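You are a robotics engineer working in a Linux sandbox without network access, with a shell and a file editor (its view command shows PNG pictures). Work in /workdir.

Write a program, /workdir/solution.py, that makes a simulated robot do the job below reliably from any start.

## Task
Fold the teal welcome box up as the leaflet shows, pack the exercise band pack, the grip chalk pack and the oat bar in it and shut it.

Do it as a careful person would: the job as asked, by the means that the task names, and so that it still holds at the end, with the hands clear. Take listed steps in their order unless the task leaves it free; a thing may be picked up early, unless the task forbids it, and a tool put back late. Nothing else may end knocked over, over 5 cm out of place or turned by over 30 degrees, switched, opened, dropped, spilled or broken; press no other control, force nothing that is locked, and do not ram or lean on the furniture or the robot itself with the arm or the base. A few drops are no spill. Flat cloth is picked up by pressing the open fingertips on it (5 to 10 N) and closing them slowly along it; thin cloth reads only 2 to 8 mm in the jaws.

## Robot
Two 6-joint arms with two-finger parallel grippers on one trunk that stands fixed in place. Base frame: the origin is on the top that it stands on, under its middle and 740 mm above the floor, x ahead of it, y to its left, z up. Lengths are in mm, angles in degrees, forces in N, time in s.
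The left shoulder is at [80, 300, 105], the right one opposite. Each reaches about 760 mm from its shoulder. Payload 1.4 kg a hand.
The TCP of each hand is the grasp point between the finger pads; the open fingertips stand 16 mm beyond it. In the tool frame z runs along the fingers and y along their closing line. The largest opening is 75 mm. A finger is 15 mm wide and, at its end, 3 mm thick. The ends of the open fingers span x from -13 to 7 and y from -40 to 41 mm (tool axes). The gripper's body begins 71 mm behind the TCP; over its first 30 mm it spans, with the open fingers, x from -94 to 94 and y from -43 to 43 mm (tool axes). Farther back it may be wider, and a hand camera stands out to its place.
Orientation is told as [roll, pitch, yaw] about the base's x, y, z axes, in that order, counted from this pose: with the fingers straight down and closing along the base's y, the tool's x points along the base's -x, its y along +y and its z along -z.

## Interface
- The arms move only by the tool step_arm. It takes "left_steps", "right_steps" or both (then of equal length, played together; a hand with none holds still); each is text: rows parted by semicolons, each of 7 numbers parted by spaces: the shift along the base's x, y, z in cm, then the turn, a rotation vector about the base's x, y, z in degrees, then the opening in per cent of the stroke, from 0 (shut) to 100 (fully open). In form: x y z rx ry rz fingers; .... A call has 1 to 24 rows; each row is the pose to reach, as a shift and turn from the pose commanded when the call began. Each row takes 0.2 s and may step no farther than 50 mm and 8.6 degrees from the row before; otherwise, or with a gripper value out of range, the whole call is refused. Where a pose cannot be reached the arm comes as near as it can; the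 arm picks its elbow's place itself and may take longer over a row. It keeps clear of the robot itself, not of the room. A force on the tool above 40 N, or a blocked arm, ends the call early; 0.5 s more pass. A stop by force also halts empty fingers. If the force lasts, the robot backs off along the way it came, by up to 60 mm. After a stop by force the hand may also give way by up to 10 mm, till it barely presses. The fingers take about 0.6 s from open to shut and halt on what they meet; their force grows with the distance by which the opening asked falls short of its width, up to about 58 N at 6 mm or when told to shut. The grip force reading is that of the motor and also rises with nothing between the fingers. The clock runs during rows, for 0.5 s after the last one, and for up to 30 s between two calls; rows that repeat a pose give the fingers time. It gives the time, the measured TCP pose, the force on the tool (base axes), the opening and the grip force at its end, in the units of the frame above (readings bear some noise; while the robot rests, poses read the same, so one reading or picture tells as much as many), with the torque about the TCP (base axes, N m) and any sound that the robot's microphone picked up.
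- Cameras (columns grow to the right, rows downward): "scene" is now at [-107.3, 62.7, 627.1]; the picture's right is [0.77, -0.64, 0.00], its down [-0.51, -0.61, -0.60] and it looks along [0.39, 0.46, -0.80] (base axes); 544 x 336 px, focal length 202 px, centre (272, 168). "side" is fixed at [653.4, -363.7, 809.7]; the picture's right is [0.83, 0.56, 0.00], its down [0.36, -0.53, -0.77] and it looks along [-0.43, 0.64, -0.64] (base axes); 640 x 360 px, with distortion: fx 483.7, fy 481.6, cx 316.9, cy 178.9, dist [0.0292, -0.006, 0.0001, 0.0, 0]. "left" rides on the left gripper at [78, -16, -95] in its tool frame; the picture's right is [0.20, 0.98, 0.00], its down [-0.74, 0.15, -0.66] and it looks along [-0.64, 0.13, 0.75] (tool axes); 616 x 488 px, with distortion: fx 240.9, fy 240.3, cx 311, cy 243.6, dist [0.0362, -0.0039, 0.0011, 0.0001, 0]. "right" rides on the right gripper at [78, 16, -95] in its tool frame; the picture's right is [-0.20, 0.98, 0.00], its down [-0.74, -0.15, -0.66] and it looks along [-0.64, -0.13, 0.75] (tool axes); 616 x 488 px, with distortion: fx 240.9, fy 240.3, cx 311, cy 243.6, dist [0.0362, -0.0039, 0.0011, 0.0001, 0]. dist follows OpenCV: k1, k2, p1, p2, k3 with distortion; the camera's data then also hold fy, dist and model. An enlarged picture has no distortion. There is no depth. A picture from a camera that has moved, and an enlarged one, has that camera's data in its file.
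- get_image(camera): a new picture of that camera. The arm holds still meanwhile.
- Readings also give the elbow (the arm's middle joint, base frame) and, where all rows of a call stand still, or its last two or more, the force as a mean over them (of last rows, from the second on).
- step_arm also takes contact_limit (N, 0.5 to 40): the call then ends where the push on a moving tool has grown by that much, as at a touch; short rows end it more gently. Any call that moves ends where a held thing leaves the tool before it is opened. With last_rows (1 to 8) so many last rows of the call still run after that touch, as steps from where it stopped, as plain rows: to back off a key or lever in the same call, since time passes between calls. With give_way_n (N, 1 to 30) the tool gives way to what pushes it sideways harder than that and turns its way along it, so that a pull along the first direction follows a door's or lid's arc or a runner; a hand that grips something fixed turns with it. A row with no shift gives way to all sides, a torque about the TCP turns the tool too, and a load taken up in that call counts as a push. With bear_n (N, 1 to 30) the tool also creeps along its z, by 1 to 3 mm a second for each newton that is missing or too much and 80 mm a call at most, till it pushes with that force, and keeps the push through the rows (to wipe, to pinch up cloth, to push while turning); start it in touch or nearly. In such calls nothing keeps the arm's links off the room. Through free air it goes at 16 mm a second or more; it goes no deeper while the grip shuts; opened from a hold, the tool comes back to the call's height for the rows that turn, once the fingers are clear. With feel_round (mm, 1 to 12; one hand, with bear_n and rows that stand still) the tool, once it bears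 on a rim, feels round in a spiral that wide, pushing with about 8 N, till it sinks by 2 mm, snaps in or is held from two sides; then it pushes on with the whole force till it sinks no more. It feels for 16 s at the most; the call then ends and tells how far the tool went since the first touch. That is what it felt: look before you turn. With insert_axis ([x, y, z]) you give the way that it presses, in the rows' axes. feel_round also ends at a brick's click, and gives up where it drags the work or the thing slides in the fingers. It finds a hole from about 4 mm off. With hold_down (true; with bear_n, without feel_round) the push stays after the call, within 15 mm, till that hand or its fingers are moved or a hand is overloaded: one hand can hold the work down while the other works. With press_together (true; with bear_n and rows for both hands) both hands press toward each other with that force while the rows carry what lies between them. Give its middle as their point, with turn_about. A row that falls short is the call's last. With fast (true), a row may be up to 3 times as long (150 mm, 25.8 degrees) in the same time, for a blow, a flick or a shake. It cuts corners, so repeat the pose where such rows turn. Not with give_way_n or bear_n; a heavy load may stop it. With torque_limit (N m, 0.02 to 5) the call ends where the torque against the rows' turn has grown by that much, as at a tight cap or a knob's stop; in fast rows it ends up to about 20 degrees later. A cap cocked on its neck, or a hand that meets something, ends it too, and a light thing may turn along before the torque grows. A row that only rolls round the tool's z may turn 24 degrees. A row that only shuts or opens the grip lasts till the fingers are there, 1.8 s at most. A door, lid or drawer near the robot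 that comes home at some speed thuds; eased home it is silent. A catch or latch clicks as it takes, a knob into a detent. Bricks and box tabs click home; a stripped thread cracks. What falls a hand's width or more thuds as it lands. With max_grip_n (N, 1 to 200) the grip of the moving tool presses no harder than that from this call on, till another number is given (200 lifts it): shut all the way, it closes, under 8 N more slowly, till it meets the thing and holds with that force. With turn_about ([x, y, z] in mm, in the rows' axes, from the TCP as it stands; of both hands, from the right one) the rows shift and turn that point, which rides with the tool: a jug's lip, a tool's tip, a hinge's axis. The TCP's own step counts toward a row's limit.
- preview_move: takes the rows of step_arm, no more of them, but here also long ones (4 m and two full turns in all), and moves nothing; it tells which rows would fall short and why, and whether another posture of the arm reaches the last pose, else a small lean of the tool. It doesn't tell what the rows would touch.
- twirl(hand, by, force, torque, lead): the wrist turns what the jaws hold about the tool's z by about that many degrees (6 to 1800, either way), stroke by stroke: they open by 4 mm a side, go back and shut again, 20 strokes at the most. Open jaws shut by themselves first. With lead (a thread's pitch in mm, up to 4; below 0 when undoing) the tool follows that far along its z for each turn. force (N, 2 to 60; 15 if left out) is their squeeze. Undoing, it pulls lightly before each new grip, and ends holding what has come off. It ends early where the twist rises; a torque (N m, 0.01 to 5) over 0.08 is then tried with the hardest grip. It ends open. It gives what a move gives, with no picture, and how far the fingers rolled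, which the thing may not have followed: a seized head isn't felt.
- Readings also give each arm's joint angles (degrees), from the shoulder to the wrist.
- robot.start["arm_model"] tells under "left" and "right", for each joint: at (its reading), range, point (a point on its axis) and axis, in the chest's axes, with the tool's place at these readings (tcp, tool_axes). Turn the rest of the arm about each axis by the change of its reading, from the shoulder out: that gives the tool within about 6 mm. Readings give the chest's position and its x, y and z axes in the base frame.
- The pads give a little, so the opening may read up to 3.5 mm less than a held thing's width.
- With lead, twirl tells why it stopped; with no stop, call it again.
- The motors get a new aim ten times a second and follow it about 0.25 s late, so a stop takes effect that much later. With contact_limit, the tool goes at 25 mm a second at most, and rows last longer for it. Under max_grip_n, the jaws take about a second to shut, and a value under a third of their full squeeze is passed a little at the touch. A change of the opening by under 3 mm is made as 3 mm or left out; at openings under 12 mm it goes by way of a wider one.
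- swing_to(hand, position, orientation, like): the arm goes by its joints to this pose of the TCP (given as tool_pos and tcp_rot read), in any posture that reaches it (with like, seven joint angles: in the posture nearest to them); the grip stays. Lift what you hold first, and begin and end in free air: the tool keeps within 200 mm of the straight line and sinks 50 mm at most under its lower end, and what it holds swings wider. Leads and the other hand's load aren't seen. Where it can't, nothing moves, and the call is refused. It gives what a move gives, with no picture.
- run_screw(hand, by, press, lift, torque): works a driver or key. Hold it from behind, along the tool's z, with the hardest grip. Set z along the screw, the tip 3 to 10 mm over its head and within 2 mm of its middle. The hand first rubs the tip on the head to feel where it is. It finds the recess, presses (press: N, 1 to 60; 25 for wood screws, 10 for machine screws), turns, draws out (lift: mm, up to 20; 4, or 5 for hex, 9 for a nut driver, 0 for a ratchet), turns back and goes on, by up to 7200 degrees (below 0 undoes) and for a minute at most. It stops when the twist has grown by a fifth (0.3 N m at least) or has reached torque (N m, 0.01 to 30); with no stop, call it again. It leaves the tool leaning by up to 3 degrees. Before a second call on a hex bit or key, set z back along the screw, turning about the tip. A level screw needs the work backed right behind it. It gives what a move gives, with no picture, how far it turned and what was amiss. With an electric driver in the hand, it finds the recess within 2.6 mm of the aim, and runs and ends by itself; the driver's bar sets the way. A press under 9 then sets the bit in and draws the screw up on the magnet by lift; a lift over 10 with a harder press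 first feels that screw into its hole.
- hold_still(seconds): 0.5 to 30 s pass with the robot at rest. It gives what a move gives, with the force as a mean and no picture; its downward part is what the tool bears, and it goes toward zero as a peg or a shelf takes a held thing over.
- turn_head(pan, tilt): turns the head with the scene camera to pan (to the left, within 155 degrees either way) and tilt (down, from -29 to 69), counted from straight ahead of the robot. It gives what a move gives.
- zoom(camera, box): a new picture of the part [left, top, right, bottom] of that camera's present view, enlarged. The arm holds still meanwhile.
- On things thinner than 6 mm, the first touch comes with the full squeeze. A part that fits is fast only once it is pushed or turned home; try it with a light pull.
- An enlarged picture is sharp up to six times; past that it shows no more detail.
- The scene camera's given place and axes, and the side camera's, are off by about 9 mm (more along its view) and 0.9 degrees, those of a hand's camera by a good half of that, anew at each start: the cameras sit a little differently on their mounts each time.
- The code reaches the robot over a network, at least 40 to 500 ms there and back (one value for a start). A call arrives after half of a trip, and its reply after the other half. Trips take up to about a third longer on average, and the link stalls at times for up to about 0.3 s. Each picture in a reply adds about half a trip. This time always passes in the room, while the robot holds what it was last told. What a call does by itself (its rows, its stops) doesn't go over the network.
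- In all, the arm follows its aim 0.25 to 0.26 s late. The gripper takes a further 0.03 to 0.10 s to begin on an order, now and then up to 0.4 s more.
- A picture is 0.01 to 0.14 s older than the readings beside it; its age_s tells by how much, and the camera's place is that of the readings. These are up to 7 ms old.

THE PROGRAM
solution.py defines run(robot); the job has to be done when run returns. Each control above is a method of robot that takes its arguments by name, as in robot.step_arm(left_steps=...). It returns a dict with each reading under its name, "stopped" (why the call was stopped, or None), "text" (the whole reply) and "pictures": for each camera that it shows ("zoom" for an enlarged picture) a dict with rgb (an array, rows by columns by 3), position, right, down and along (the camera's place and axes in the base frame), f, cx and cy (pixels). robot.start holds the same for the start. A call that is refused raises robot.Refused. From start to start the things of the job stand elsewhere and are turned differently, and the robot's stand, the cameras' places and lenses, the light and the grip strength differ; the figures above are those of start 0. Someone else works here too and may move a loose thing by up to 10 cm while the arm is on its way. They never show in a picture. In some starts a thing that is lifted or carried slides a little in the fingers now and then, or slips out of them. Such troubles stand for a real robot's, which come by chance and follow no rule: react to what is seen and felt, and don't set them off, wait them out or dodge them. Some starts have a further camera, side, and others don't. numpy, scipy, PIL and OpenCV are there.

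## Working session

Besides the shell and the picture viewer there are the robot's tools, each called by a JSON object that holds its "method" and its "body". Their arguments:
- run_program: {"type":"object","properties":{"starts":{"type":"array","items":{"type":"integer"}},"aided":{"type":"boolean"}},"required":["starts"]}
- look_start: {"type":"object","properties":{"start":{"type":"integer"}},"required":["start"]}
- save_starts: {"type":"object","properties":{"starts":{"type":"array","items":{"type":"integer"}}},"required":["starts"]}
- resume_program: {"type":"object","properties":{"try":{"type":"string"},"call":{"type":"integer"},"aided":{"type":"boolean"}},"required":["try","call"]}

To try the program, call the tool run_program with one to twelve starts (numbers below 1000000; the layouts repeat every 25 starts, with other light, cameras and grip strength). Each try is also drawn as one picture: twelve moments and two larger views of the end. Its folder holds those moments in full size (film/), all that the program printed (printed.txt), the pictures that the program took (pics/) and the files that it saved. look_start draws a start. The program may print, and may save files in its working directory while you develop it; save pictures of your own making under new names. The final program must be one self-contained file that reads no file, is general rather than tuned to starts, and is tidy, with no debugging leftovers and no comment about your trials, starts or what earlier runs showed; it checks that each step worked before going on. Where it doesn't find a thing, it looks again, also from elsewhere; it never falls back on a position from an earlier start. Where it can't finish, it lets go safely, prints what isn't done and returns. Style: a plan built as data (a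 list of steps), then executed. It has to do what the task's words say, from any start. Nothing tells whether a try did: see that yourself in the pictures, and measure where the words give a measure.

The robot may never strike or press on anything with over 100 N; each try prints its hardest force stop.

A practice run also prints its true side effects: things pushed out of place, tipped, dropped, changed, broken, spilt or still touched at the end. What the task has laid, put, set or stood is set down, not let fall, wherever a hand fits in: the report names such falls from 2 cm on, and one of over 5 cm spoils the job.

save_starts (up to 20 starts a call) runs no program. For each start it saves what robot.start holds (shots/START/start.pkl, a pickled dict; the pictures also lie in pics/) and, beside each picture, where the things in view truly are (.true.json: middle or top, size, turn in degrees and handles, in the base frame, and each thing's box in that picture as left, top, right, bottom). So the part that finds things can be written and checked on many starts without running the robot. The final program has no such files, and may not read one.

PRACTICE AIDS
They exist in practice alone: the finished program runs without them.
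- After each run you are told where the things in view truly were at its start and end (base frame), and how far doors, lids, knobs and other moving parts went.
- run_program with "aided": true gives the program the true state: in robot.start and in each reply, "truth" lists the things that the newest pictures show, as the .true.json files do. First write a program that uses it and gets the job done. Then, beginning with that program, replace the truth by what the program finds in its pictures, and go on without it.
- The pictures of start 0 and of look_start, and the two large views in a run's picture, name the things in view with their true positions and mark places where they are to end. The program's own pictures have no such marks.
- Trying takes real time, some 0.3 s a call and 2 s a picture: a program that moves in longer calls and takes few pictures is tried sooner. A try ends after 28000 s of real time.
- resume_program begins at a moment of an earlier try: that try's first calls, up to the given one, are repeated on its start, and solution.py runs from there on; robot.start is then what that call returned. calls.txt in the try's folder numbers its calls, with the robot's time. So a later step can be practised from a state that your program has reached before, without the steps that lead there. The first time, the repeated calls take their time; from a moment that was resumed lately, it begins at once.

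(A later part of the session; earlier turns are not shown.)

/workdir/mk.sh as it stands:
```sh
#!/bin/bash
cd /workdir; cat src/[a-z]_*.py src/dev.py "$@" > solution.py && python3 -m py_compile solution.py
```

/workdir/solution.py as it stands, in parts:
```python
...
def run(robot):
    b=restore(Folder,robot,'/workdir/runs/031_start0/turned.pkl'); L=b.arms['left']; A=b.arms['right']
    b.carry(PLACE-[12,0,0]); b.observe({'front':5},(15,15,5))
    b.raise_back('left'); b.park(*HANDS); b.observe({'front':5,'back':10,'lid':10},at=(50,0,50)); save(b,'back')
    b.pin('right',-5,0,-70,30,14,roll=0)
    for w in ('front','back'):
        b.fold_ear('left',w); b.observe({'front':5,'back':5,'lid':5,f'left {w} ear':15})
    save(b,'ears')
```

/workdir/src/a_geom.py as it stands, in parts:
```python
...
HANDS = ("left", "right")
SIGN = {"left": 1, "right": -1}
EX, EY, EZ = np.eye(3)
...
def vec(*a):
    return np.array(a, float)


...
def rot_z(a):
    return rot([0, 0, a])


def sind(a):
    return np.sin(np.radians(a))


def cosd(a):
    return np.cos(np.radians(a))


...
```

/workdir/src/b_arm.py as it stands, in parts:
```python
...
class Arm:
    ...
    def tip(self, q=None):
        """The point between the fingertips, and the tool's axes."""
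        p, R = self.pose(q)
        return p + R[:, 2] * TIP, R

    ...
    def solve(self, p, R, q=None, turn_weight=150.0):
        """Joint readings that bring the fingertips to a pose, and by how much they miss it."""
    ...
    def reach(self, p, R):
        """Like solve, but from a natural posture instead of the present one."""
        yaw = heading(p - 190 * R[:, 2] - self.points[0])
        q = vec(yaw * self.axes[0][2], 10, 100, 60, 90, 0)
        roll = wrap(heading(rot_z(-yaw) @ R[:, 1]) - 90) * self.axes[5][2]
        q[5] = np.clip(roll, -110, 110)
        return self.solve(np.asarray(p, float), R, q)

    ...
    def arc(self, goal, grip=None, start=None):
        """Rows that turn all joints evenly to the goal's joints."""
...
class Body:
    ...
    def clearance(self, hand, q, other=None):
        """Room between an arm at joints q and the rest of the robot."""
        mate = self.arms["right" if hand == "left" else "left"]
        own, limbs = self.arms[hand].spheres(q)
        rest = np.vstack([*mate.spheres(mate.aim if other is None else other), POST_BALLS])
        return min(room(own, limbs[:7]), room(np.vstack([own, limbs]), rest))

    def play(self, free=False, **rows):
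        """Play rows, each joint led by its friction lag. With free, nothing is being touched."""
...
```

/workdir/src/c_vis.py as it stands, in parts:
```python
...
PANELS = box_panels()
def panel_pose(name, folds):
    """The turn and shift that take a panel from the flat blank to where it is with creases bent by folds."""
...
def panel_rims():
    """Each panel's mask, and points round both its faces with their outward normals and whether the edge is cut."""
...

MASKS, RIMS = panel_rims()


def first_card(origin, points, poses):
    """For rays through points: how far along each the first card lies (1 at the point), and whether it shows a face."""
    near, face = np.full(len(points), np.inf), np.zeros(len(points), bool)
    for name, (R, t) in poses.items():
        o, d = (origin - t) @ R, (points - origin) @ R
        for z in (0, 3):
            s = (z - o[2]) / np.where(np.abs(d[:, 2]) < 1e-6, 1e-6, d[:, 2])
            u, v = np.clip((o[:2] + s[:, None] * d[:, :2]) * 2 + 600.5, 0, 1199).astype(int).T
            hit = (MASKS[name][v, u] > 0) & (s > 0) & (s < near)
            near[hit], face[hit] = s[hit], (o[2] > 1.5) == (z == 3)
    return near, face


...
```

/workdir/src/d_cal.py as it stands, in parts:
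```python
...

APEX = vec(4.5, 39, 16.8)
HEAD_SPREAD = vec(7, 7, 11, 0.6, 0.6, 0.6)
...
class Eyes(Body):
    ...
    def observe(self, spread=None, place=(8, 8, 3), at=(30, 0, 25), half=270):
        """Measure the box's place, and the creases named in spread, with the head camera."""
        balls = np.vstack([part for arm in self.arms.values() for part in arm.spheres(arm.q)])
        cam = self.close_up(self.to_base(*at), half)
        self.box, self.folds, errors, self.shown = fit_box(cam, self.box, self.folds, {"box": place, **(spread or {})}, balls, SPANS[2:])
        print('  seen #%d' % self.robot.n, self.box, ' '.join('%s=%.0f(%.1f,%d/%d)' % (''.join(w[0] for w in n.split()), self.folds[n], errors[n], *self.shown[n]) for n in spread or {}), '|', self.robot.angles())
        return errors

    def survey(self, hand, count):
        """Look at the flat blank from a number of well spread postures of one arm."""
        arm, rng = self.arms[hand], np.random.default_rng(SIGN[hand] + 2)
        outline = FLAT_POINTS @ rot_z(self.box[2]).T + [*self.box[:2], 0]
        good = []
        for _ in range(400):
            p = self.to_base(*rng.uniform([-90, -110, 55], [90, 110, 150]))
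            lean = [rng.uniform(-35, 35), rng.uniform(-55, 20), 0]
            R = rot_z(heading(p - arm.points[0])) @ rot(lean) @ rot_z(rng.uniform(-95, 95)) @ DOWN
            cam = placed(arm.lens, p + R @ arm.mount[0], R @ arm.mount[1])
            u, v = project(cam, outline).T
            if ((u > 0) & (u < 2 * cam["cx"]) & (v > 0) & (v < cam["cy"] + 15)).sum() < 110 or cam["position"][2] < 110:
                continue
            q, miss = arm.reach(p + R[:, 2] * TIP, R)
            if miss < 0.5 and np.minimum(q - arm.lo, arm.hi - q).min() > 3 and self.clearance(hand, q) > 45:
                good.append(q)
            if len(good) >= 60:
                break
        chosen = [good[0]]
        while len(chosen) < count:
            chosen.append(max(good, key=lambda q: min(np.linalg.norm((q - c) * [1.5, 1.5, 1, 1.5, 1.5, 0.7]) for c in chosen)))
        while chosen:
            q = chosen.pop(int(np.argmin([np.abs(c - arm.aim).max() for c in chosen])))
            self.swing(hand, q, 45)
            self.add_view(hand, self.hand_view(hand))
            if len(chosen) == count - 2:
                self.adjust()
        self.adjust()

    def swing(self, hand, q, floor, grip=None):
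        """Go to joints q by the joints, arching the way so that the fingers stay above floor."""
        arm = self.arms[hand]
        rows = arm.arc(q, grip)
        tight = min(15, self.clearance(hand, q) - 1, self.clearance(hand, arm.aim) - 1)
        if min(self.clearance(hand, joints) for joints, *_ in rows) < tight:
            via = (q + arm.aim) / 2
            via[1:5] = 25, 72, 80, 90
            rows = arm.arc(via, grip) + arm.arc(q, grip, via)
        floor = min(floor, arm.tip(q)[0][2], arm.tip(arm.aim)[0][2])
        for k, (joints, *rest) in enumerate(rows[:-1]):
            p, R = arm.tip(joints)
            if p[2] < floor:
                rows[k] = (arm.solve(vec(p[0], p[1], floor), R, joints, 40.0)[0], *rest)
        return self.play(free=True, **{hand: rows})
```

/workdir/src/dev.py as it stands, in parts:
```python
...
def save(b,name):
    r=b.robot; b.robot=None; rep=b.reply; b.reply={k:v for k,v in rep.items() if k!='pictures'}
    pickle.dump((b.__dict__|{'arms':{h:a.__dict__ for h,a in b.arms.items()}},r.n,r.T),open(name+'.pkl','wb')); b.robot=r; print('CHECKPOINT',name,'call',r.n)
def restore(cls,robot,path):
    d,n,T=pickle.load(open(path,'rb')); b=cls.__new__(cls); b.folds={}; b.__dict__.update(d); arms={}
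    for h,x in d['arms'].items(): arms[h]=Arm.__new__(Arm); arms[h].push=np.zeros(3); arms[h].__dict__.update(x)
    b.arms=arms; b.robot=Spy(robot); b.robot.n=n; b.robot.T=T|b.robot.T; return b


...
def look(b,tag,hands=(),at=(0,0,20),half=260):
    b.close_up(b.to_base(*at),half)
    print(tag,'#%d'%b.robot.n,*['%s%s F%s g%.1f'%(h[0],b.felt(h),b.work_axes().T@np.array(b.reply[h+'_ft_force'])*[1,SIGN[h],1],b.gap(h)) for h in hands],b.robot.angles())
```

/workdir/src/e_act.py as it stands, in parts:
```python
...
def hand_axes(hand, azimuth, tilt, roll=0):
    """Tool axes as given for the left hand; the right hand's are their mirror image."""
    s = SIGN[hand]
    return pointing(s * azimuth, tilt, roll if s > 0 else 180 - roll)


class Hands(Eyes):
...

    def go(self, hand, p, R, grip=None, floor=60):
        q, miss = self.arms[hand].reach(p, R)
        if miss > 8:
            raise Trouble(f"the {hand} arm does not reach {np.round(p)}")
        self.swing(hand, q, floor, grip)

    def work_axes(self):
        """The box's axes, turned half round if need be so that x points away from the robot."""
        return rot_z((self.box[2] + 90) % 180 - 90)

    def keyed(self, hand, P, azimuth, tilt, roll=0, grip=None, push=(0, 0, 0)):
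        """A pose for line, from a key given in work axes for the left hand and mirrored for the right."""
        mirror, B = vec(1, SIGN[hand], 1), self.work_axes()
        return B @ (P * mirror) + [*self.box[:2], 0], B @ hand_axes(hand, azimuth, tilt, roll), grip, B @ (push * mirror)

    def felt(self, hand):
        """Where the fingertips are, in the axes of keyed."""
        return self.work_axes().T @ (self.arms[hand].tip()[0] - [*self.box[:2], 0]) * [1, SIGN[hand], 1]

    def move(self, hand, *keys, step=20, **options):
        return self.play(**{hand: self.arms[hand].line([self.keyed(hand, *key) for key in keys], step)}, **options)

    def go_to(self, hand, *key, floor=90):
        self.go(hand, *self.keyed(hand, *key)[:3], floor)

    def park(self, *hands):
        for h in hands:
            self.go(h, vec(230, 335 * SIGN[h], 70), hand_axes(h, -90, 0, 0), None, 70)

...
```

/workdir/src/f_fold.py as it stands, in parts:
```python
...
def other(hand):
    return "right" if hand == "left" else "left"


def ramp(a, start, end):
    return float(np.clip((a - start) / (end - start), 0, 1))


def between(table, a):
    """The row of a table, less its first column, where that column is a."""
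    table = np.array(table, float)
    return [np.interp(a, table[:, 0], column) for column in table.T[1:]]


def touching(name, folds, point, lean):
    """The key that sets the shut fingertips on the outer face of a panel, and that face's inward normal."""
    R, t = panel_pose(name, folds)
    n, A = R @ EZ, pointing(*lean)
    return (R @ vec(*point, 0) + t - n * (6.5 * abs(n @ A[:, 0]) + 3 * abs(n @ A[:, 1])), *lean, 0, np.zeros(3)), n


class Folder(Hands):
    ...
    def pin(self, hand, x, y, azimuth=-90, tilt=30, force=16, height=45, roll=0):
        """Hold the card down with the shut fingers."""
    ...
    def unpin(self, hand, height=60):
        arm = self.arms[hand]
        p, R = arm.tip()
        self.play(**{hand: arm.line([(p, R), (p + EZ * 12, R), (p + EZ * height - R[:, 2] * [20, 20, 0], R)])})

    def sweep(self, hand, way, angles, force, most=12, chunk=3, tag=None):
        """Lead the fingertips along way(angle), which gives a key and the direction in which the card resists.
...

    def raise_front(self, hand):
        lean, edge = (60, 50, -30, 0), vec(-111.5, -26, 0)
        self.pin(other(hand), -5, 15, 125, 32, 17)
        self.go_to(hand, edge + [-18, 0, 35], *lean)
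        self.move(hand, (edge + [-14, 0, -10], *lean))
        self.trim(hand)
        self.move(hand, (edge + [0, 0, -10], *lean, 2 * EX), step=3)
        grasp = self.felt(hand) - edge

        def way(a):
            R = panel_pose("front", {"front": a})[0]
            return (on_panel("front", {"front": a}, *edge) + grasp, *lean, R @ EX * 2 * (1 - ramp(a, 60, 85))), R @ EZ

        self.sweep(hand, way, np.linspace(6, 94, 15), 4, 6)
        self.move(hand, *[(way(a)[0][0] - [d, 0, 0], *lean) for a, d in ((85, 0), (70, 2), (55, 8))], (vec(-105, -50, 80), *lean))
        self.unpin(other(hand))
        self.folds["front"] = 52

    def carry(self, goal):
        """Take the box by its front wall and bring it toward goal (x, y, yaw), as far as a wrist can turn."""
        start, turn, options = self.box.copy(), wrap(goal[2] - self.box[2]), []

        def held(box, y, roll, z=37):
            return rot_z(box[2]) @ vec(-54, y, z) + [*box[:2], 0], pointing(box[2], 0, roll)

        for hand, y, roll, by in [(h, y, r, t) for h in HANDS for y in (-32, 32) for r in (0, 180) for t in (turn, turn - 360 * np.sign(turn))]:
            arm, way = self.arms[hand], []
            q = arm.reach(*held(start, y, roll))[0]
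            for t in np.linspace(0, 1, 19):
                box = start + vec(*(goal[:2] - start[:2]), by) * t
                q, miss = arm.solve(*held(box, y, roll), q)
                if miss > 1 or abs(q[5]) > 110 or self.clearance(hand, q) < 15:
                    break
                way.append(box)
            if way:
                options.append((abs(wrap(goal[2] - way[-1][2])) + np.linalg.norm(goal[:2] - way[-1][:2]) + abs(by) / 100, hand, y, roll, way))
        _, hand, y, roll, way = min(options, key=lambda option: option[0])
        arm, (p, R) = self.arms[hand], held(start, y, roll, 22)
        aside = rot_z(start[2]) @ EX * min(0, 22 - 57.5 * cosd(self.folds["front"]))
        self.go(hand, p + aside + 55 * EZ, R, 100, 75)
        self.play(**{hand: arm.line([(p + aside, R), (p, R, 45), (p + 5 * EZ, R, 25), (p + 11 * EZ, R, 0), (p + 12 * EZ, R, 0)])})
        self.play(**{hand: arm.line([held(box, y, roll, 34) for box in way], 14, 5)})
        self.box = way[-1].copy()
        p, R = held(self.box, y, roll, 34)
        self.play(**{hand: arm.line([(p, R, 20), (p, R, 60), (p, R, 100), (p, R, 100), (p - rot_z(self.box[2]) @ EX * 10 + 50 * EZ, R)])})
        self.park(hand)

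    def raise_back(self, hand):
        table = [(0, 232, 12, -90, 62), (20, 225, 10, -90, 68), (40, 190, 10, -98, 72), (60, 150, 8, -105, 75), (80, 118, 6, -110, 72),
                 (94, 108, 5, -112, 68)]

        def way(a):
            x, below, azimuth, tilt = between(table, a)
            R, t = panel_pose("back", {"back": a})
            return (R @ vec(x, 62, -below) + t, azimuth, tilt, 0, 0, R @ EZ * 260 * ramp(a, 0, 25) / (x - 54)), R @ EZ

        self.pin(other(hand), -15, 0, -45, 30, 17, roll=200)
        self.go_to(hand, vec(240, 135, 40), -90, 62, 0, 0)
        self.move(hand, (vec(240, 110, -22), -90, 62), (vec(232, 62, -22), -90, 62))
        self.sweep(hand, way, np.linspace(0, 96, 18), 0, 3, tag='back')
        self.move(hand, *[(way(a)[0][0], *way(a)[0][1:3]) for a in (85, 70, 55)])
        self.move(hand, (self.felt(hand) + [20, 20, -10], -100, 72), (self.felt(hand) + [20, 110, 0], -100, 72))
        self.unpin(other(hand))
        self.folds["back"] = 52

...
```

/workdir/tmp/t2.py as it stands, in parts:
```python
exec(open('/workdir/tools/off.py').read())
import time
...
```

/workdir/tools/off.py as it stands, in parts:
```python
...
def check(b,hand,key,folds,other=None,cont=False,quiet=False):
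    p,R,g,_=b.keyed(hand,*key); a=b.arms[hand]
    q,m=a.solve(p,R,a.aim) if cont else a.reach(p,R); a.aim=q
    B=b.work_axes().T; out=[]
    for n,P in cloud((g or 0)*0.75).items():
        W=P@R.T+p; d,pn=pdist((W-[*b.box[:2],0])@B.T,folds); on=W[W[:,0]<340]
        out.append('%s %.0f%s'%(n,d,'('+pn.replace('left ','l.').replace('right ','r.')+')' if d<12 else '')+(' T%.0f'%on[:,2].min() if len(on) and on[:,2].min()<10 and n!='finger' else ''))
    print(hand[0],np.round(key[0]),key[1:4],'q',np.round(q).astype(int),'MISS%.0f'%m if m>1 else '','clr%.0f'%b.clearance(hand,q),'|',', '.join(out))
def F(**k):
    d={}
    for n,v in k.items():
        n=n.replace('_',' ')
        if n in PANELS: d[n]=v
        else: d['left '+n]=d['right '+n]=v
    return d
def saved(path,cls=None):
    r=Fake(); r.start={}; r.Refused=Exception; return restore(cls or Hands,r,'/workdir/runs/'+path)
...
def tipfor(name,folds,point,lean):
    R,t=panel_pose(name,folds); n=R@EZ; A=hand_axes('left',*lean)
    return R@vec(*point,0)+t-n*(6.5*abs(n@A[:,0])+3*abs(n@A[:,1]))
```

```bash
cd /workdir; python3 - <<'E'
s=open('src/f_fold.py').read()
i=s.index('    def raise_front'); j=s.index('    def carry'); k=s.index('    def raise_back')
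s=s[:i]+s[j:k]+'''    def raise_wall(self, wall, hand="left"):
        """Lift the wall that overhangs the table's far edge, reaching under it beside its ear."""
        table = [(0, 85, 8, 63), (20, 82, 7, 66), (40, 80, 6, 68), (92, 75, 6, 68)]

        def way(a):
            y, below, tilt = between(table, a)
            R, t = panel_pose("back", {"back": a})
            return (R @ vec(103, y, -below) + t, -110, tilt, 30, 0, R @ EZ * 4 * ramp(a, -5, 25)), R @ EZ

        self.pin(other(hand), 5, -40, -45, 30, 17, roll=200)
        self.go_to(hand, vec(125, 140, 30), -102, 60, 30, 0)
        self.move(hand, (vec(122, 128, -8), -108, 62, 30), (vec(114, 110, -22), -110, 62, 30), (vec(103, 86, -22), -110, 62, 30), step=12)
        self.sweep(hand, way, np.linspace(0, 95, 15), 0, 3, tag=wall)
        self.move(hand, *[way(a)[0][:4] for a in (80, 65, 50, 38)], (vec(115, 140, 35), -105, 64, 30))
        self.folds[wall] = 52

    def fold_ear(self, wall, hand, end=130):
        """Fold in the far wall's ear on a hand's own side."""
        table = [(0, -113, 63, 20), (45, -108, 62, 20), (90, -100, 60, 20), (130, -90, 58, 20)]

        def way(a):
            return touching("left back ear", {"back": self.folds[wall] + 4, "left back ear": a}, (86, 124), between(table, a))

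        self.go_to(hand, vec(105, 160, 35), -102, 60, 20, 0)
        self.move(hand, (vec(103, 132, 14), -110, 63, 20), (vec(92, 124, 12), -113, 63, 20))
        self.sweep(hand, way, np.linspace(0, end, 15), 2, 5, tag=wall + ' ear')
        self.move(hand, *[way(a)[0] for a in (100, 80, 60, 40)], (vec(70, 160, 55), -100, 60, 20))
        self.folds[f"{hand if wall == 'back' else other(hand)} {wall} ear"] = 60
'''
open('src/f_fold.py','w').write(s)
E
cat > exp/e12.py <<'E'
def run(robot):
    b=restore(Folder,robot,'/workdir/runs/026_start0/cal.pkl'); L=b.arms['left']; A=b.arms['right']
    b.raise_wall('front'); b.observe({'front':10})
    b.fold_ear('front','left',150); b.unpin('right'); b.park(*HANDS); b.observe({'front':5,'right front ear':20}); save(b,'ear1')
    b.pin('left',5,-40,-45,30,14,roll=200)
    b.fold_ear('front','right'); b.unpin('left'); b.park(*HANDS); b.observe({'front':5,'right front ear':5,'left front ear':20}); save(b,'ear2')
E
./mk.sh exp/e12.py
```

```text
(no output)
```

{"method": "resume_program", "body": {"try": "026_start0", "call": 77, "aided": true}}

```text
start 0: the program ran to its end; ended at 196 s after 60 calls; force stops 0; side effects: none; picture: runs/033_start0/film.png
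truly, at the start (base frame, mm): teal welcome box middle [217.0, 220.0, 2.0], turned 87.0 degrees; exercise band pack middle [54.0, 572.0, 17.0], turned 91.0 degrees; teal welcome box inside top [213.0, 220.0, 3.0], turned 87.0 degrees; grip chalk pack middle [143.0, 567.0, 17.0], turned 87.0 degrees; oat bar middle [228.0, 563.0, 16.0], turned 84.0 degrees; teal welcome box right front ear middle [304.0, 323.0, 2.0], turned to -0.0 degrees (shut 90.0, open 0.0); teal welcome box front wall middle [299.0, 215.0, 2.0], turned to 0.0 degrees (shut 90.0, open 0.0); teal welcome box right outer wall middle [223.0, 337.0, 2.0], turned to -0.0 degrees (shut 90.0, open 0.0); teal welcome box right wall top middle [225.0, 369.0, 2.0], turned to 0.0 degrees (shut 90.0, open 0.0); teal welcome box right inner wall middle [227.0, 401.0, 2.0], turned to 0.0 degrees (shut 90.0, open 0.0); teal welcome box left front ear middle [292.0, 106.0, 2.0], turned to -0.0 degrees (shut 90.0, open 0.0); teal welcome box right back ear middle [141.0, 333.0, 2.0], turned to 0.0 degrees (shut 90.0, open 0.0); teal welcome box left outer wall middle [210.0, 102.0, 2.0], turned to -0.0 degrees (shut 90.0, open 0.0); teal welcome box back wall middle [133.0, 225.0, 2.0], turned to -0.0 degrees (shut 90.0, open 0.0); teal welcome box left wall top middle [208.0, 70.0, 2.0], turned to 0.0 degrees (shut 90.0, open 0.0); teal welcome box left inner wall middle [206.0, 38.0, 2.0], turned to 0.0 degrees (shut 90.0, open 0.0)
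truly, at the end (base frame, mm): teal welcome box middle [245.0, -47.0, 2.0], turned 77.0 degrees; exercise band pack middle [54.0, 572.0, 17.0], turned 91.0 degrees; teal welcome box inside top [241.0, -46.0, 3.0], turned 77.0 degrees; oat bar middle [228.0, 563.0, 16.0], turned 84.0 degrees; teal welcome box left inner wall middle [204.0, -224.0, 2.0], turned to 0.1 degrees (shut 90.0, open 0.0); teal welcome box left wall top middle [211.0, -193.0, 2.0], turned to -0.1 degrees (shut 90.0, open 0.0); teal welcome box left front ear middle [291.0, -169.0, 23.0], turned to 0.0 degrees (shut 90.0, open 0.0); teal welcome box left outer wall middle [219.0, -161.0, 2.0], turned to 0.0 degrees (shut 90.0, open 0.0); teal welcome box right inner wall middle [285.0, 130.0, 2.0], turned to 0.1 degrees (shut 90.0, open 0.0); teal welcome box left back ear middle [141.0, -134.0, 2.0], turned to 0.2 degrees (shut 90.0, open 0.0); teal welcome box right wall top middle [278.0, 99.0, 2.0], turned to -0.1 degrees (shut 90.0, open 0.0); welcome box board middle [148.0, 567.0, 4.0], turned 87.0 degrees; teal welcome box right back ear middle [190.0, 77.0, 2.0], turned to 0.1 degrees (shut 90.0, open 0.0); teal welcome box right outer wall middle [271.0, 68.0, 2.0], turned to 0.0 degrees (shut 90.0, open 0.0); teal welcome box right lid wing middle [106.0, 86.0, 2.0], turned to 0.2 degrees (shut 90.0, open 0.0); teal welcome box front wall middle [316.0, -63.0, 23.0], turned to 49.6 degrees (shut 90.0, open 0.0)
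truly, parts that move: teal welcome box right front ear turns from 90 (shut) to 0 (open) degrees: -0 at the start, -0 to 145.5 on the way, 73.9 at the end; teal welcome box front wall turns from 90 (shut) to 0 (open) degrees: 0 at the start, 0 to 100.3 on the way, 49.6 at the end; teal welcome box right outer wall turns from 90 (shut) to 0 (open) degrees: -0 at the start, -0 to 0.1 on the way, 0 at the end; teal welcome box right wall top turns from 90 (shut) to 0 (open) degrees: 0 at the start, -0.1 to 0 on the way, -0.1 at the end; teal welcome box right inner wall turns from 90 (shut) to 0 (open) degrees: 0 at the start, 0 to 0.1 on the way, 0.1 at the end; teal welcome box left front ear turns from 90 (shut) to 0 (open) degrees: -0 at the start, -0 to -0 on the way, 0 at the end; teal welcome box right back ear turns from 90 (shut) to 0 (open) degrees: 0 at the start, 0 to 0.1 on the way, 0.1 at the end; teal welcome box left outer wall turns from 90 (shut) to 0 (open) degrees: -0 at the start, -0 to 0.1 on the way, 0 at the end
front 13 f0.0 lag7.4 #87 l[103.6  83.5  -3.3] F[ 1.3  1.2 -3.8] g0.0 box 261,13,2 y179 t0 fw=8 rfe=14
front 33 f1.3 lag5.5 #89 l[98.6 81.7 15.4] F[ 8.   1.5 -5.8] g0.0 box 261,13,2 y179 t0 fw=20 rfe=27
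front 54 f2.5 lag5.0 #91 l[89.6 81.8 29.5] F[ 9.   2.2 -5.2] g0.0 box 261,13,2 y179 t0 fw=44 rfe=13
front 74 f3.0 lag-6.8 #93 l[66.9 76.5 46.1] F[ 7.1  1.7 -2.3] g0.0 box 261,13,2 y-180 t0 fw=84 rfe=12
front 95 f1.1 lag-2.4 #95 l[55.2 76.3 46.4] F[ 7.7  3.  -1.1] g0.0 box 261,13,2 y-180 t0 fw=100 rfe=12
  seen #97 [ 260.3   10.9 -180.7] f=48(2.2,11/18) | box 261,13,2 y-180 t0 fw=50 rfe=12
front ear 21 f2.0 lag-5.7 #101 l[ 63.2 122.8  32.8] F[ 3.7  0.4 -0.8] g0.0 box 261,13,2 y-180 t0 fw=50 rfe=29
front ear 53 f0.9 lag1.0 #103 l[ 51.4 114.4  42.8] F[ 3.6  2.5 -0.1] g0.0 box 261,13,2 y-180 t0 fw=50 rfe=49
front ear 85 f1.2 lag-0.3 #105 l[41.6 91.2 49.9] F[ 4.   2.1 -0.6] g0.0 box 261,13,2 y-180 t0 fw=46 rfe=84
front ear 117 f1.0 lag0.2 #107 l[42.6 70.8 47.3] F[ 3.4  1.6 -0.5] g0.0 box 261,13,2 y-180 t0 fw=43 rfe=114
front ear 150 f1.2 lag-2.5 #109 l[55.6 54.3 39.4] F[-4.3  1.2  0.2] g0.0 box 261,13,2 y-180 t0 fw=38 rfe=146
  seen #114 [ 260.3   10.7 -180.7] f=39(1.6,36/38) rfe=74(0.6,17/18) | box 261,13,2 y-180 t0 fw?=38 rfe=74
CHECKPOINT ear1 call 114
front ear 18 f2.0 lag-7.3 #124 r[ 70.2 122.6  32.4] F[ 3.6 -0.4  0. ] g0.0 box 245,-46,2 y167 t0 fw=45 rfe=74
front ear 46 f0.8 lag0.9 #126 r[ 60.7 117.4  39. ] F[ 3.   2.5 -0.7] g0.0 box 245,-46,2 y167 t0 fw=57 rfe=74
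front ear 74 f0.9 lag0.1 #128 r[55.  99.5 48.9] F[ 3.8  1.  -0.9] g0.0 box 245,-46,2 y167 t0 fw=71 rfe=74
front ear 102 f1.0 lag-0.6 #130 r[55.5 80.8 49.1] F[ 3.4 -0.  -1.1] g0.0 box 245,-46,2 y167 t0 fw=76 rfe=74
front ear 130 f0.5 lag-1.0 #132 r[60.1 67.2 43.9] F[ 3.4  2.1 -0.5] g0.0 box 245,-46,2 y167 t0 fw=73 rfe=74
  seen #137 [ 252.1    4.4 -179.6] f=39(4.8,4/39) rfe=74(5.0,0/18) lfe=66(4.9,1/18) | box 245,-47,2 y167 t0 fw?=50 rfe?=74
CHECKPOINT ear2 call 137
```

```bash
cd /workdir
python3 - <<'E'
s=open('src/c_vis.py').read()
s=s.replace('''def first_card(origin''','''def hand_points(gap):
    """Points on a hand's surface, in tool axes from the fingertips."""
    points = []
    for z in np.arange(0, 88, 8.0):
        wide, thick = 6.5 + z / 4, 3 + z / 4.6
        points += [(x * wide, s * (gap / 2 + y * thick), -z) for s in (1, -1) for x in (-1, 0, 1) for y in (0, 1)]
    points += [(x, y, z) for x in np.linspace(-94, 94, 17) for y in np.linspace(-43, 43, 8) for z in (-87, -102, -117)]
    points += [(33 * cosd(a), 33 * sind(a), -z) for a in range(0, 360, 30) for z in range(130, 220, 14)]
    return np.array(points)


def card_room(points, folds):
    """The least distance from points in box axes to the card."""
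    least = np.inf
    for name in PANELS:
        R, t = panel_pose(name, folds)
        P = (points - t) @ R
        u, v = np.clip(P[:, :2] * 2 + 600.5, 0, 1199).astype(int).T
        least = min(least, np.hypot(OUTSIDE[name][v, u], P[:, 2] - 1.5).min() - 1.5)
    return least


def first_card(origin''').replace('''MASKS, RIMS = panel_rims()
''','''MASKS, RIMS = panel_rims()
OUTSIDE = {name: cv2.distanceTransform(1 - mask, cv2.DIST_L2, 5) / 2 for name, mask in MASKS.items()}
''')
open('src/c_vis.py','w').write(s)
s=open('src/d_cal.py').read()
i=s.index('    def swing(self')
s=s[:i]+'''    def box_room(self, hand, q, grip):
        """Room between a hand at joints q and the box or the table."""
        p, R = self.arms[hand].tip(q)
        points = hand_points(0.75 * grip) @ R.T + p
        least = np.where(points[:, 0] < EDGE + 5, points[:, 2], 99).min()
        if self.box is None:
            return least
        return min(least, card_room((points - [*self.box[:2], 0]) @ rot_z(self.box[2]), self.folds))

    def swing(self, hand, q, grip=None):
        """Go to joints q by the joints, arching the way as far as it takes to stay clear of the box and the robot."""
        arm, ways = self.arms[hand], []
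        wide = max(arm.grip, arm.grip if grip is None else grip)
        wanted = min(30, *(self.box_room(hand, joints, wide) - 2 for joints in (q, arm.aim)))
        tight = min(15, *(self.clearance(hand, joints) - 1 for joints in (q, arm.aim)))
        tucked = (q + arm.aim) / 2
        tucked[1:5] = 25, 72, 80, 90
        for up, out, via in [(up, out, via) for via in ([], [tucked]) for up, out in (
                (0, 0), (30, 0), (60, 0), (0, 60), (100, 0), (60, 60), (100, 100), (150, 0), (150, 100))]:
            lift = vec(0, out * SIGN[hand], up)
            ends = [arm.solve(p + lift, R, joints, 40.0)[0] for joints in (arm.aim, q) for p, R in [arm.tip(joints)]]
            stations = [arm.aim, ends[0], *via, ends[1], q] if up or out else [arm.aim, *via, q]
            rows = [row for a, b in zip(stations, stations[1:]) for row in arm.arc(b, grip, a)]
            checked = [joints for (a, *_), (b, *_) in zip([(arm.aim,)] + rows, rows) for joints in ((a + b) / 2, b)]
            spare = min(min(self.box_room(hand, joints, wide) - wanted, self.clearance(hand, joints) - tight) for joints in checked)
            ways.append((spare, rows))
            if spare >= 0:
                break
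        spare, rows = max(ways, key=lambda way: way[0])
        if spare < 0: print('  tight swing', hand, spare, wanted, tight)
        return self.play(free=True, **{hand: rows})
'''
s=s.replace("self.swing(hand, q, 45)","self.swing(hand, q)").replace("APEX = vec","EDGE = 335\nAPEX = vec")
open('src/d_cal.py','w').write(s)
s=open('src/e_act.py').read()
s=s.replace("def go(self, hand, p, R, grip=None, floor=60):","def go(self, hand, p, R, grip=None):").replace("self.swing(hand, q, floor, grip)","self.swing(hand, q, grip)")
s=s.replace('''    def go_to(self, hand, *key, floor=90):
        self.go(hand, *self.keyed(hand, *key)[:3], floor)''','''    def go_to(self, hand, *key):
        self.go(hand, *self.keyed(hand, *key)[:3])''').replace("hand_axes(h, -90, 0, 0), None, 70)","hand_axes(h, -90, 0, 0))")
open('src/e_act.py','w').write(s)
s=open('src/f_fold.py').read()
s=s.replace("R, 100, 75)","R, 100)")
open('src/f_fold.py','w').write(s)
E
cat >> tools/off.py <<'E'
def span(b,hand,key,foldlist):
    p,R,g,_=b.keyed(hand,*key); a=b.arms[hand]; q,m=a.reach(p,R); a.aim=q
    W=hand_points((g or 0)*.75); W=W[W[:,2]<-20]@R.T+p; W=(W-[*b.box[:2],0])@b.work_axes()
    print(hand[0],key,'q',np.round(q).astype(int),'MISS%.0f'%m if m>1 else '','clr%.0f'%b.clearance(hand,q),[round(card_room(W,f)) for f in foldlist])
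E
cat > tmp/t1.py <<'E'
exec(open('/workdir/tools/off.py').read())
b=saved('031_start0/turned.pkl'); b.box=vec(268,0,0)
b.arms['left'].aim=b.arms['left'].reach(vec(230,335,70),hand_axes('left',-90,0,0))[0]
fl=[F(front=80,back=a) for a in (60,90,100,110,120,130)]
for x,y,k in ((5,-40,(-45,30,200)),(-5,-30,(-35,30,200)),(-5,-30,(-25,30,200)),(-10,-30,(-20,25,200)),(-10,-30,(-10,22,190))):
    span(b,'right',(vec(x,y,3),*k,0),fl)
b.arms['right'].aim=b.arms['right'].reach(vec(230,-335,70),hand_axes('right',-90,0,0))[0]
for a,Y,az,tilt,roll in ((92,75,-110,68,30),(105,70,-110,60,30),(120,65,-108,50,30),(120,65,-108,50,0),(140,60,-100,38,10),(160,60,-90,25,0),(175,60,-90,20,0)):
    f=F(front=50,back=a)
    check(b,'left',(tipfor('back',f,(103,Y),(az,tilt,roll)),az,tilt,roll,0),f)
E
python3 tmp/t1.py
```

```text
r (array([  5., -40.,   3.]), -45, 30, 200, 0) q [ 70  13 119  16 103 -48]  clr142 [5, 0, -1, -1, -1, -1]
r (array([ -5., -30.,   3.]), -35, 30, 200, 0) q [ 73  14 118  20 108 -36]  clr131 [0, 0, 0, -1, -1, -1]
r (array([ -5., -30.,   3.]), -25, 30, 200, 0) q [ 73  17 113  25 113 -26]  clr129 [-1, -1, -1, -1, -1, -1]
r (array([-10., -30.,   3.]), -20, 25, 200, 0) q [ 73  21 106  33 110 -20]  clr133 [5, 5, 5, 5, -1, -1]
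r (array([-10., -30.,   3.]), -10, 22, 190, 0) q [ 72  25  99  41 110 -20]  clr136 [8, 8, 8, 8, -1, -1]
l [61. 75. 51.] (-110, 68, 30) q [11 42 95 68 24  6]  clr121 | finger 1(l.back ear), body 17, cam 19, bar 64
l [49. 70. 51.] (-110, 60, 30) q [ 13  35 101  60  31  16]  clr133 | finger 2(back), body 18, cam 10(l.wing), bar 62
l [36. 65. 48.] (-108, 50, 30) q [ 17  26 108  51  40  27]  clr146 | finger 3(lid), body 19, cam 10(l.wing), bar 59
l [36. 65. 48.] (-108, 50, 0) q [ 19  25 105  52  40   1]  clr139 | finger 4(back), body 19, cam 10(l.wing), bar 80
l [21. 60. 38.] (-100, 38, 10) q [ 23  16 115  42  53  27]  clr150 | finger 5(lid), body 27, cam 15, bar 69
l [10. 60. 23.] (-90, 25, 0) q [ 31  11 118  41  69  33]  clr157 | finger 8(lid), body 46, cam 41, bar 76
l [ 5. 60.  9.] (-90, 20, 0) q [ 33  13 117  41  73  35]  clr161 | finger 10(lid), body 58, cam 40, bar 72
```

```bash
cd /workdir; python3 - <<'E'
s=open('src/f_fold.py').read()
i=s.index('    def raise_wall'); j=s.index('    def fold_ear')
s=s[:i]+'''    def raise_wall(self, wall, end, hand="left"):
        """Lift the wall that overhangs the table's far edge, reaching under it beside its ear, and bend it over to end."""
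        table = [(0, 85, 8, -110, 63, 30), (20, 82, 7, -110, 66, 30), (40, 80, 6, -110, 68, 30), (90, 75, 6, -110, 68, 30),
                 (105, 70, 5, -110, 60, 25), (120, 65, 5, -108, 50, 15), (140, 60, 4, -100, 38, 10), (160, 60, 2, -90, 25, 0), (180, 60, 2, -90, 20, 0)]

        def way(a):
            y, below, *lean = between(table, a)
            R, t = panel_pose("back", {"back": a})
            return (R @ vec(103, y, -below) + t, *lean, 0, R @ vec(-2.5 * ramp(a, 95, 110) * ramp(a, 150, 130), 0, 4 * ramp(a, -5, 25))), R @ EZ

        self.pin(other(hand), -3, -35, -25, 25, 17, roll=200)
        self.go_to(hand, vec(125, 140, 30), -102, 60, 30, 0)
        self.move(hand, (vec(122, 128, -8), -108, 62, 30), (vec(114, 110, -22), -110, 62, 30), (vec(103, 86, -22), -110, 62, 30), step=12)
        self.sweep(hand, way, np.arange(0, min(end, 116), 6), 0, 3, tag=wall)
        self.folds[wall] = min(end, 114)
        self.unpin(other(hand))
        self.park(other(hand))
        if end > 116:
            self.sweep(hand, way, np.arange(120, end + 1, 5), 1, 6, tag=wall)
            self.robot.hold_still(seconds=20); look(self,'dwell',[hand])
        rest = 0.6 * (end - 15)
        self.move(hand, *[way(a)[0][:4] for a in np.arange(end, rest - 20, -12)])
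        self.move(hand, (self.felt(hand) + [15, 70, 10], -105, 64, 30))
        self.folds[wall] = rest

'''+s[j:]
open('src/f_fold.py','w').write(s)
E
cat > exp/e12.py <<'E'
def run(robot):
    b=restore(Folder,robot,'/workdir/runs/026_start0/cal.pkl'); L=b.arms['left']; A=b.arms['right']
    b.raise_wall('front',175); b.observe({'front':10}); save(b,'front')
    b.robot.hold_still(seconds=30); look(b,'later')
E
./mk.sh exp/e12.py
```

```text
(no output)
```

{"method": "resume_program", "body": {"try": "026_start0", "call": 77, "aided": true}}

```text
start 0: the program ran to its end; ended at 215 s after 42 calls; force stops 0; side effects: none; picture: runs/034_start0/film.png
truly, at the start (base frame, mm): teal welcome box middle [217.0, 220.0, 2.0], turned 87.0 degrees; exercise band pack middle [54.0, 572.0, 17.0], turned 91.0 degrees; teal welcome box inside top [213.0, 220.0, 3.0], turned 87.0 degrees; grip chalk pack middle [143.0, 567.0, 17.0], turned 87.0 degrees; oat bar middle [228.0, 563.0, 16.0], turned 84.0 degrees; teal welcome box right front ear middle [304.0, 323.0, 2.0], turned to -0.0 degrees (shut 90.0, open 0.0); teal welcome box front wall middle [299.0, 215.0, 2.0], turned to 0.0 degrees (shut 90.0, open 0.0); teal welcome box right outer wall middle [223.0, 337.0, 2.0], turned to -0.0 degrees (shut 90.0, open 0.0); teal welcome box right wall top middle [225.0, 369.0, 2.0], turned to 0.0 degrees (shut 90.0, open 0.0); teal welcome box right inner wall middle [227.0, 401.0, 2.0], turned to 0.0 degrees (shut 90.0, open 0.0); teal welcome box left front ear middle [292.0, 106.0, 2.0], turned to -0.0 degrees (shut 90.0, open 0.0); teal welcome box right back ear middle [141.0, 333.0, 2.0], turned to 0.0 degrees (shut 90.0, open 0.0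); teal welcome box left outer wall middle [210.0, 102.0, 2.0], turned to -0.0 degrees (shut 90.0, open 0.0); teal welcome box back wall middle [133.0, 225.0, 2.0], turned to -0.0 degrees (shut 90.0, open 0.0); teal welcome box left wall top middle [208.0, 70.0, 2.0], turned to 0.0 degrees (shut 90.0, open 0.0); teal welcome box left inner wall middle [206.0, 38.0, 2.0], turned to 0.0 degrees (shut 90.0, open 0.0)
truly, at the end (base frame, mm): teal welcome box middle [190.0, -1.0, 2.0], turned 108.0 degrees; exercise band pack middle [54.0, 572.0, 17.0], turned 91.0 degrees; teal welcome box inside top [186.0, -2.0, 3.0], turned 108.0 degrees; grip chalk pack middle [143.0, 567.0, 17.0], turned 87.0 degrees; oat bar middle [228.0, 563.0, 16.0], turned 84.0 degrees; teal welcome box right front ear middle [220.0, 122.0, 27.0], turned to 10.6 degrees (shut 90.0, open 0.0); teal welcome box left inner wall middle [245.0, -174.0, 2.0], turned to 0.1 degrees (shut 90.0, open 0.0); teal welcome box front wall middle [257.0, 20.0, 25.0], turned to 56.0 degrees (shut 90.0, open 0.0); teal welcome box left wall top middle [236.0, -144.0, 2.0], turned to -0.1 degrees (shut 90.0, open 0.0); teal welcome box right outer wall middle [154.0, 111.0, 2.0], turned to 0.0 degrees (shut 90.0, open 0.0); teal welcome box right wall top middle [144.0, 142.0, 2.0], turned to 0.6 degrees (shut 90.0, open 0.0); teal welcome box right inner wall middle [134.0, 172.0, 2.0], turned to 0.1 degrees (shut 90.0, open 0.0); teal welcome box left outer wall middle [226.0, -113.0, 2.0], turned to 0.0 degrees (shut 90.0, open 0.0); teal welcome box left back ear middle [145.0, -130.0, 2.0], turned to 0.3 degrees (shut 90.0, open 0.0); teal welcome box left front ear middle [289.0, -83.0, 24.0], turned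 to 0.0 degrees (shut 90.0, open 0.0); teal welcome box left lid wing middle [63.0, -145.0, 2.0], turned to 0.1 degrees (shut 90.0, open 0.0)
truly, parts that move: teal welcome box right front ear turns from 90 (shut) to 0 (open) degrees: -0 at the start, -0 to 25.9 on the way, 10.6 at the end; teal welcome box front wall turns from 90 (shut) to 0 (open) degrees: 0 at the start, 0 to 102.1 on the way, 56 at the end; teal welcome box right outer wall turns from 90 (shut) to 0 (open) degrees: -0 at the start, -0.1 to 0.3 on the way, 0 at the end; teal welcome box right wall top turns from 90 (shut) to 0 (open) degrees: 0 at the start, -0.1 to 0.8 on the way, 0.6 at the end; teal welcome box right inner wall turns from 90 (shut) to 0 (open) degrees: 0 at the start, 0 to 0.1 on the way, 0.1 at the end; teal welcome box left front ear turns from 90 (shut) to 0 (open) degrees: -0 at the start, -0 to -0 on the way, 0 at the end; teal welcome box right back ear turns from 90 (shut) to 0 (open) degrees: 0 at the start, 0 to 0.1 on the way, 0.1 at the end; teal welcome box left outer wall turns from 90 (shut) to 0 (open) degrees: -0 at the start, -0 to 0.1 on the way, 0 at the end
front 12 f0.0 lag6.7 #88 l[104.5  83.2  -3.7] F[ 1.9  1.7 -3.9] g0.0 box 261,13,2 y179 t0 fw=7 rfe=12
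front 30 f1.2 lag1.6 #90 l[99.4 82.  16.6] F[ 7.6  1.5 -5.5] g0.0 box 261,13,2 y179 t0 fw=21 rfe=26
front 48 f1.5 lag3.6 #92 l[92.5 81.8 27.7] F[ 7.8  3.5 -5.1] g0.0 box 261,13,2 y179 t0 fw=39 rfe=14
front 66 f2.3 lag2.0 #94 l[80.2 79.9 36.9] F[ 8.7  3.3 -2.9] g0.0 box 261,13,2 y-180 t0 fw=62 rfe=12
front 84 f2.9 lag-7.5 #96 l[58.9 76.6 48.3] F[ 7.2  1.3 -1.7] g0.0 box 261,13,2 y-180 t0 fw=96 rfe=12
front 102 f0.8 lag2.2 #98 l[53.4 74.3 47.3] F[8.2 1.4 2.1] g0.0 box 261,13,2 y-180 t0 fw=102 rfe=12
front 114 f1.4 lag8.0 #100 l[53.5 70.1 38.4] F[9.9 0.5 0.8] g0.0 box 261,13,2 y-180 t0 fw=102 rfe=11
front 114 f3.0 lag6.6 #102 l[55.4 72.8 30.6] F[10.6 -0.1  0.3] g0.0 box 261,13,2 y-180 t0 fw=102 rfe=11
front 130 f1.0 lag-18.2 #106 l[17.8 72.7 25.7] F[ 3.6  0.4 -0.1] g0.0 box 211,8,2 y-166 t0 fw=56 rfe=11
front 145 f0.0 lag-14.9 #108 l[ 7.7 68.3 21.9] F[ 2.9 -1.5  0.6] g0.0 box 199,2,2 y-164 t0 fw=56 rfe=11
front 160 f0.0 lag-13.0 #110 l[-0.7 69.2 11.3] F[ 2.6 -0.8  0.3] g0.0 box 190,-1,2 y-162 t0 fw=56 rfe=11
front 175 f0.0 lag-7.3 #112 l[-1.2 69.9  2.5] F[-2.6  4.8  8.7] g0.0 box 190,-1,2 y-162 t0 fw=56 rfe=11
dwell #114 l[-1.2 69.9  2.5] F[-2.6  4.8  8.7] g0.0 box 190,-1,2 y-162 t0 fw=56 rfe=11
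  seen #117 [ 252.3   11.4 -182.8] f=99(1.3,2/36) | box 190,-1,2 y-162 t0 fw=56 rfe=11
CHECKPOINT front call 117
later #119 box 190,-1,2 y-162 t0 fw=56 rfe=11
```

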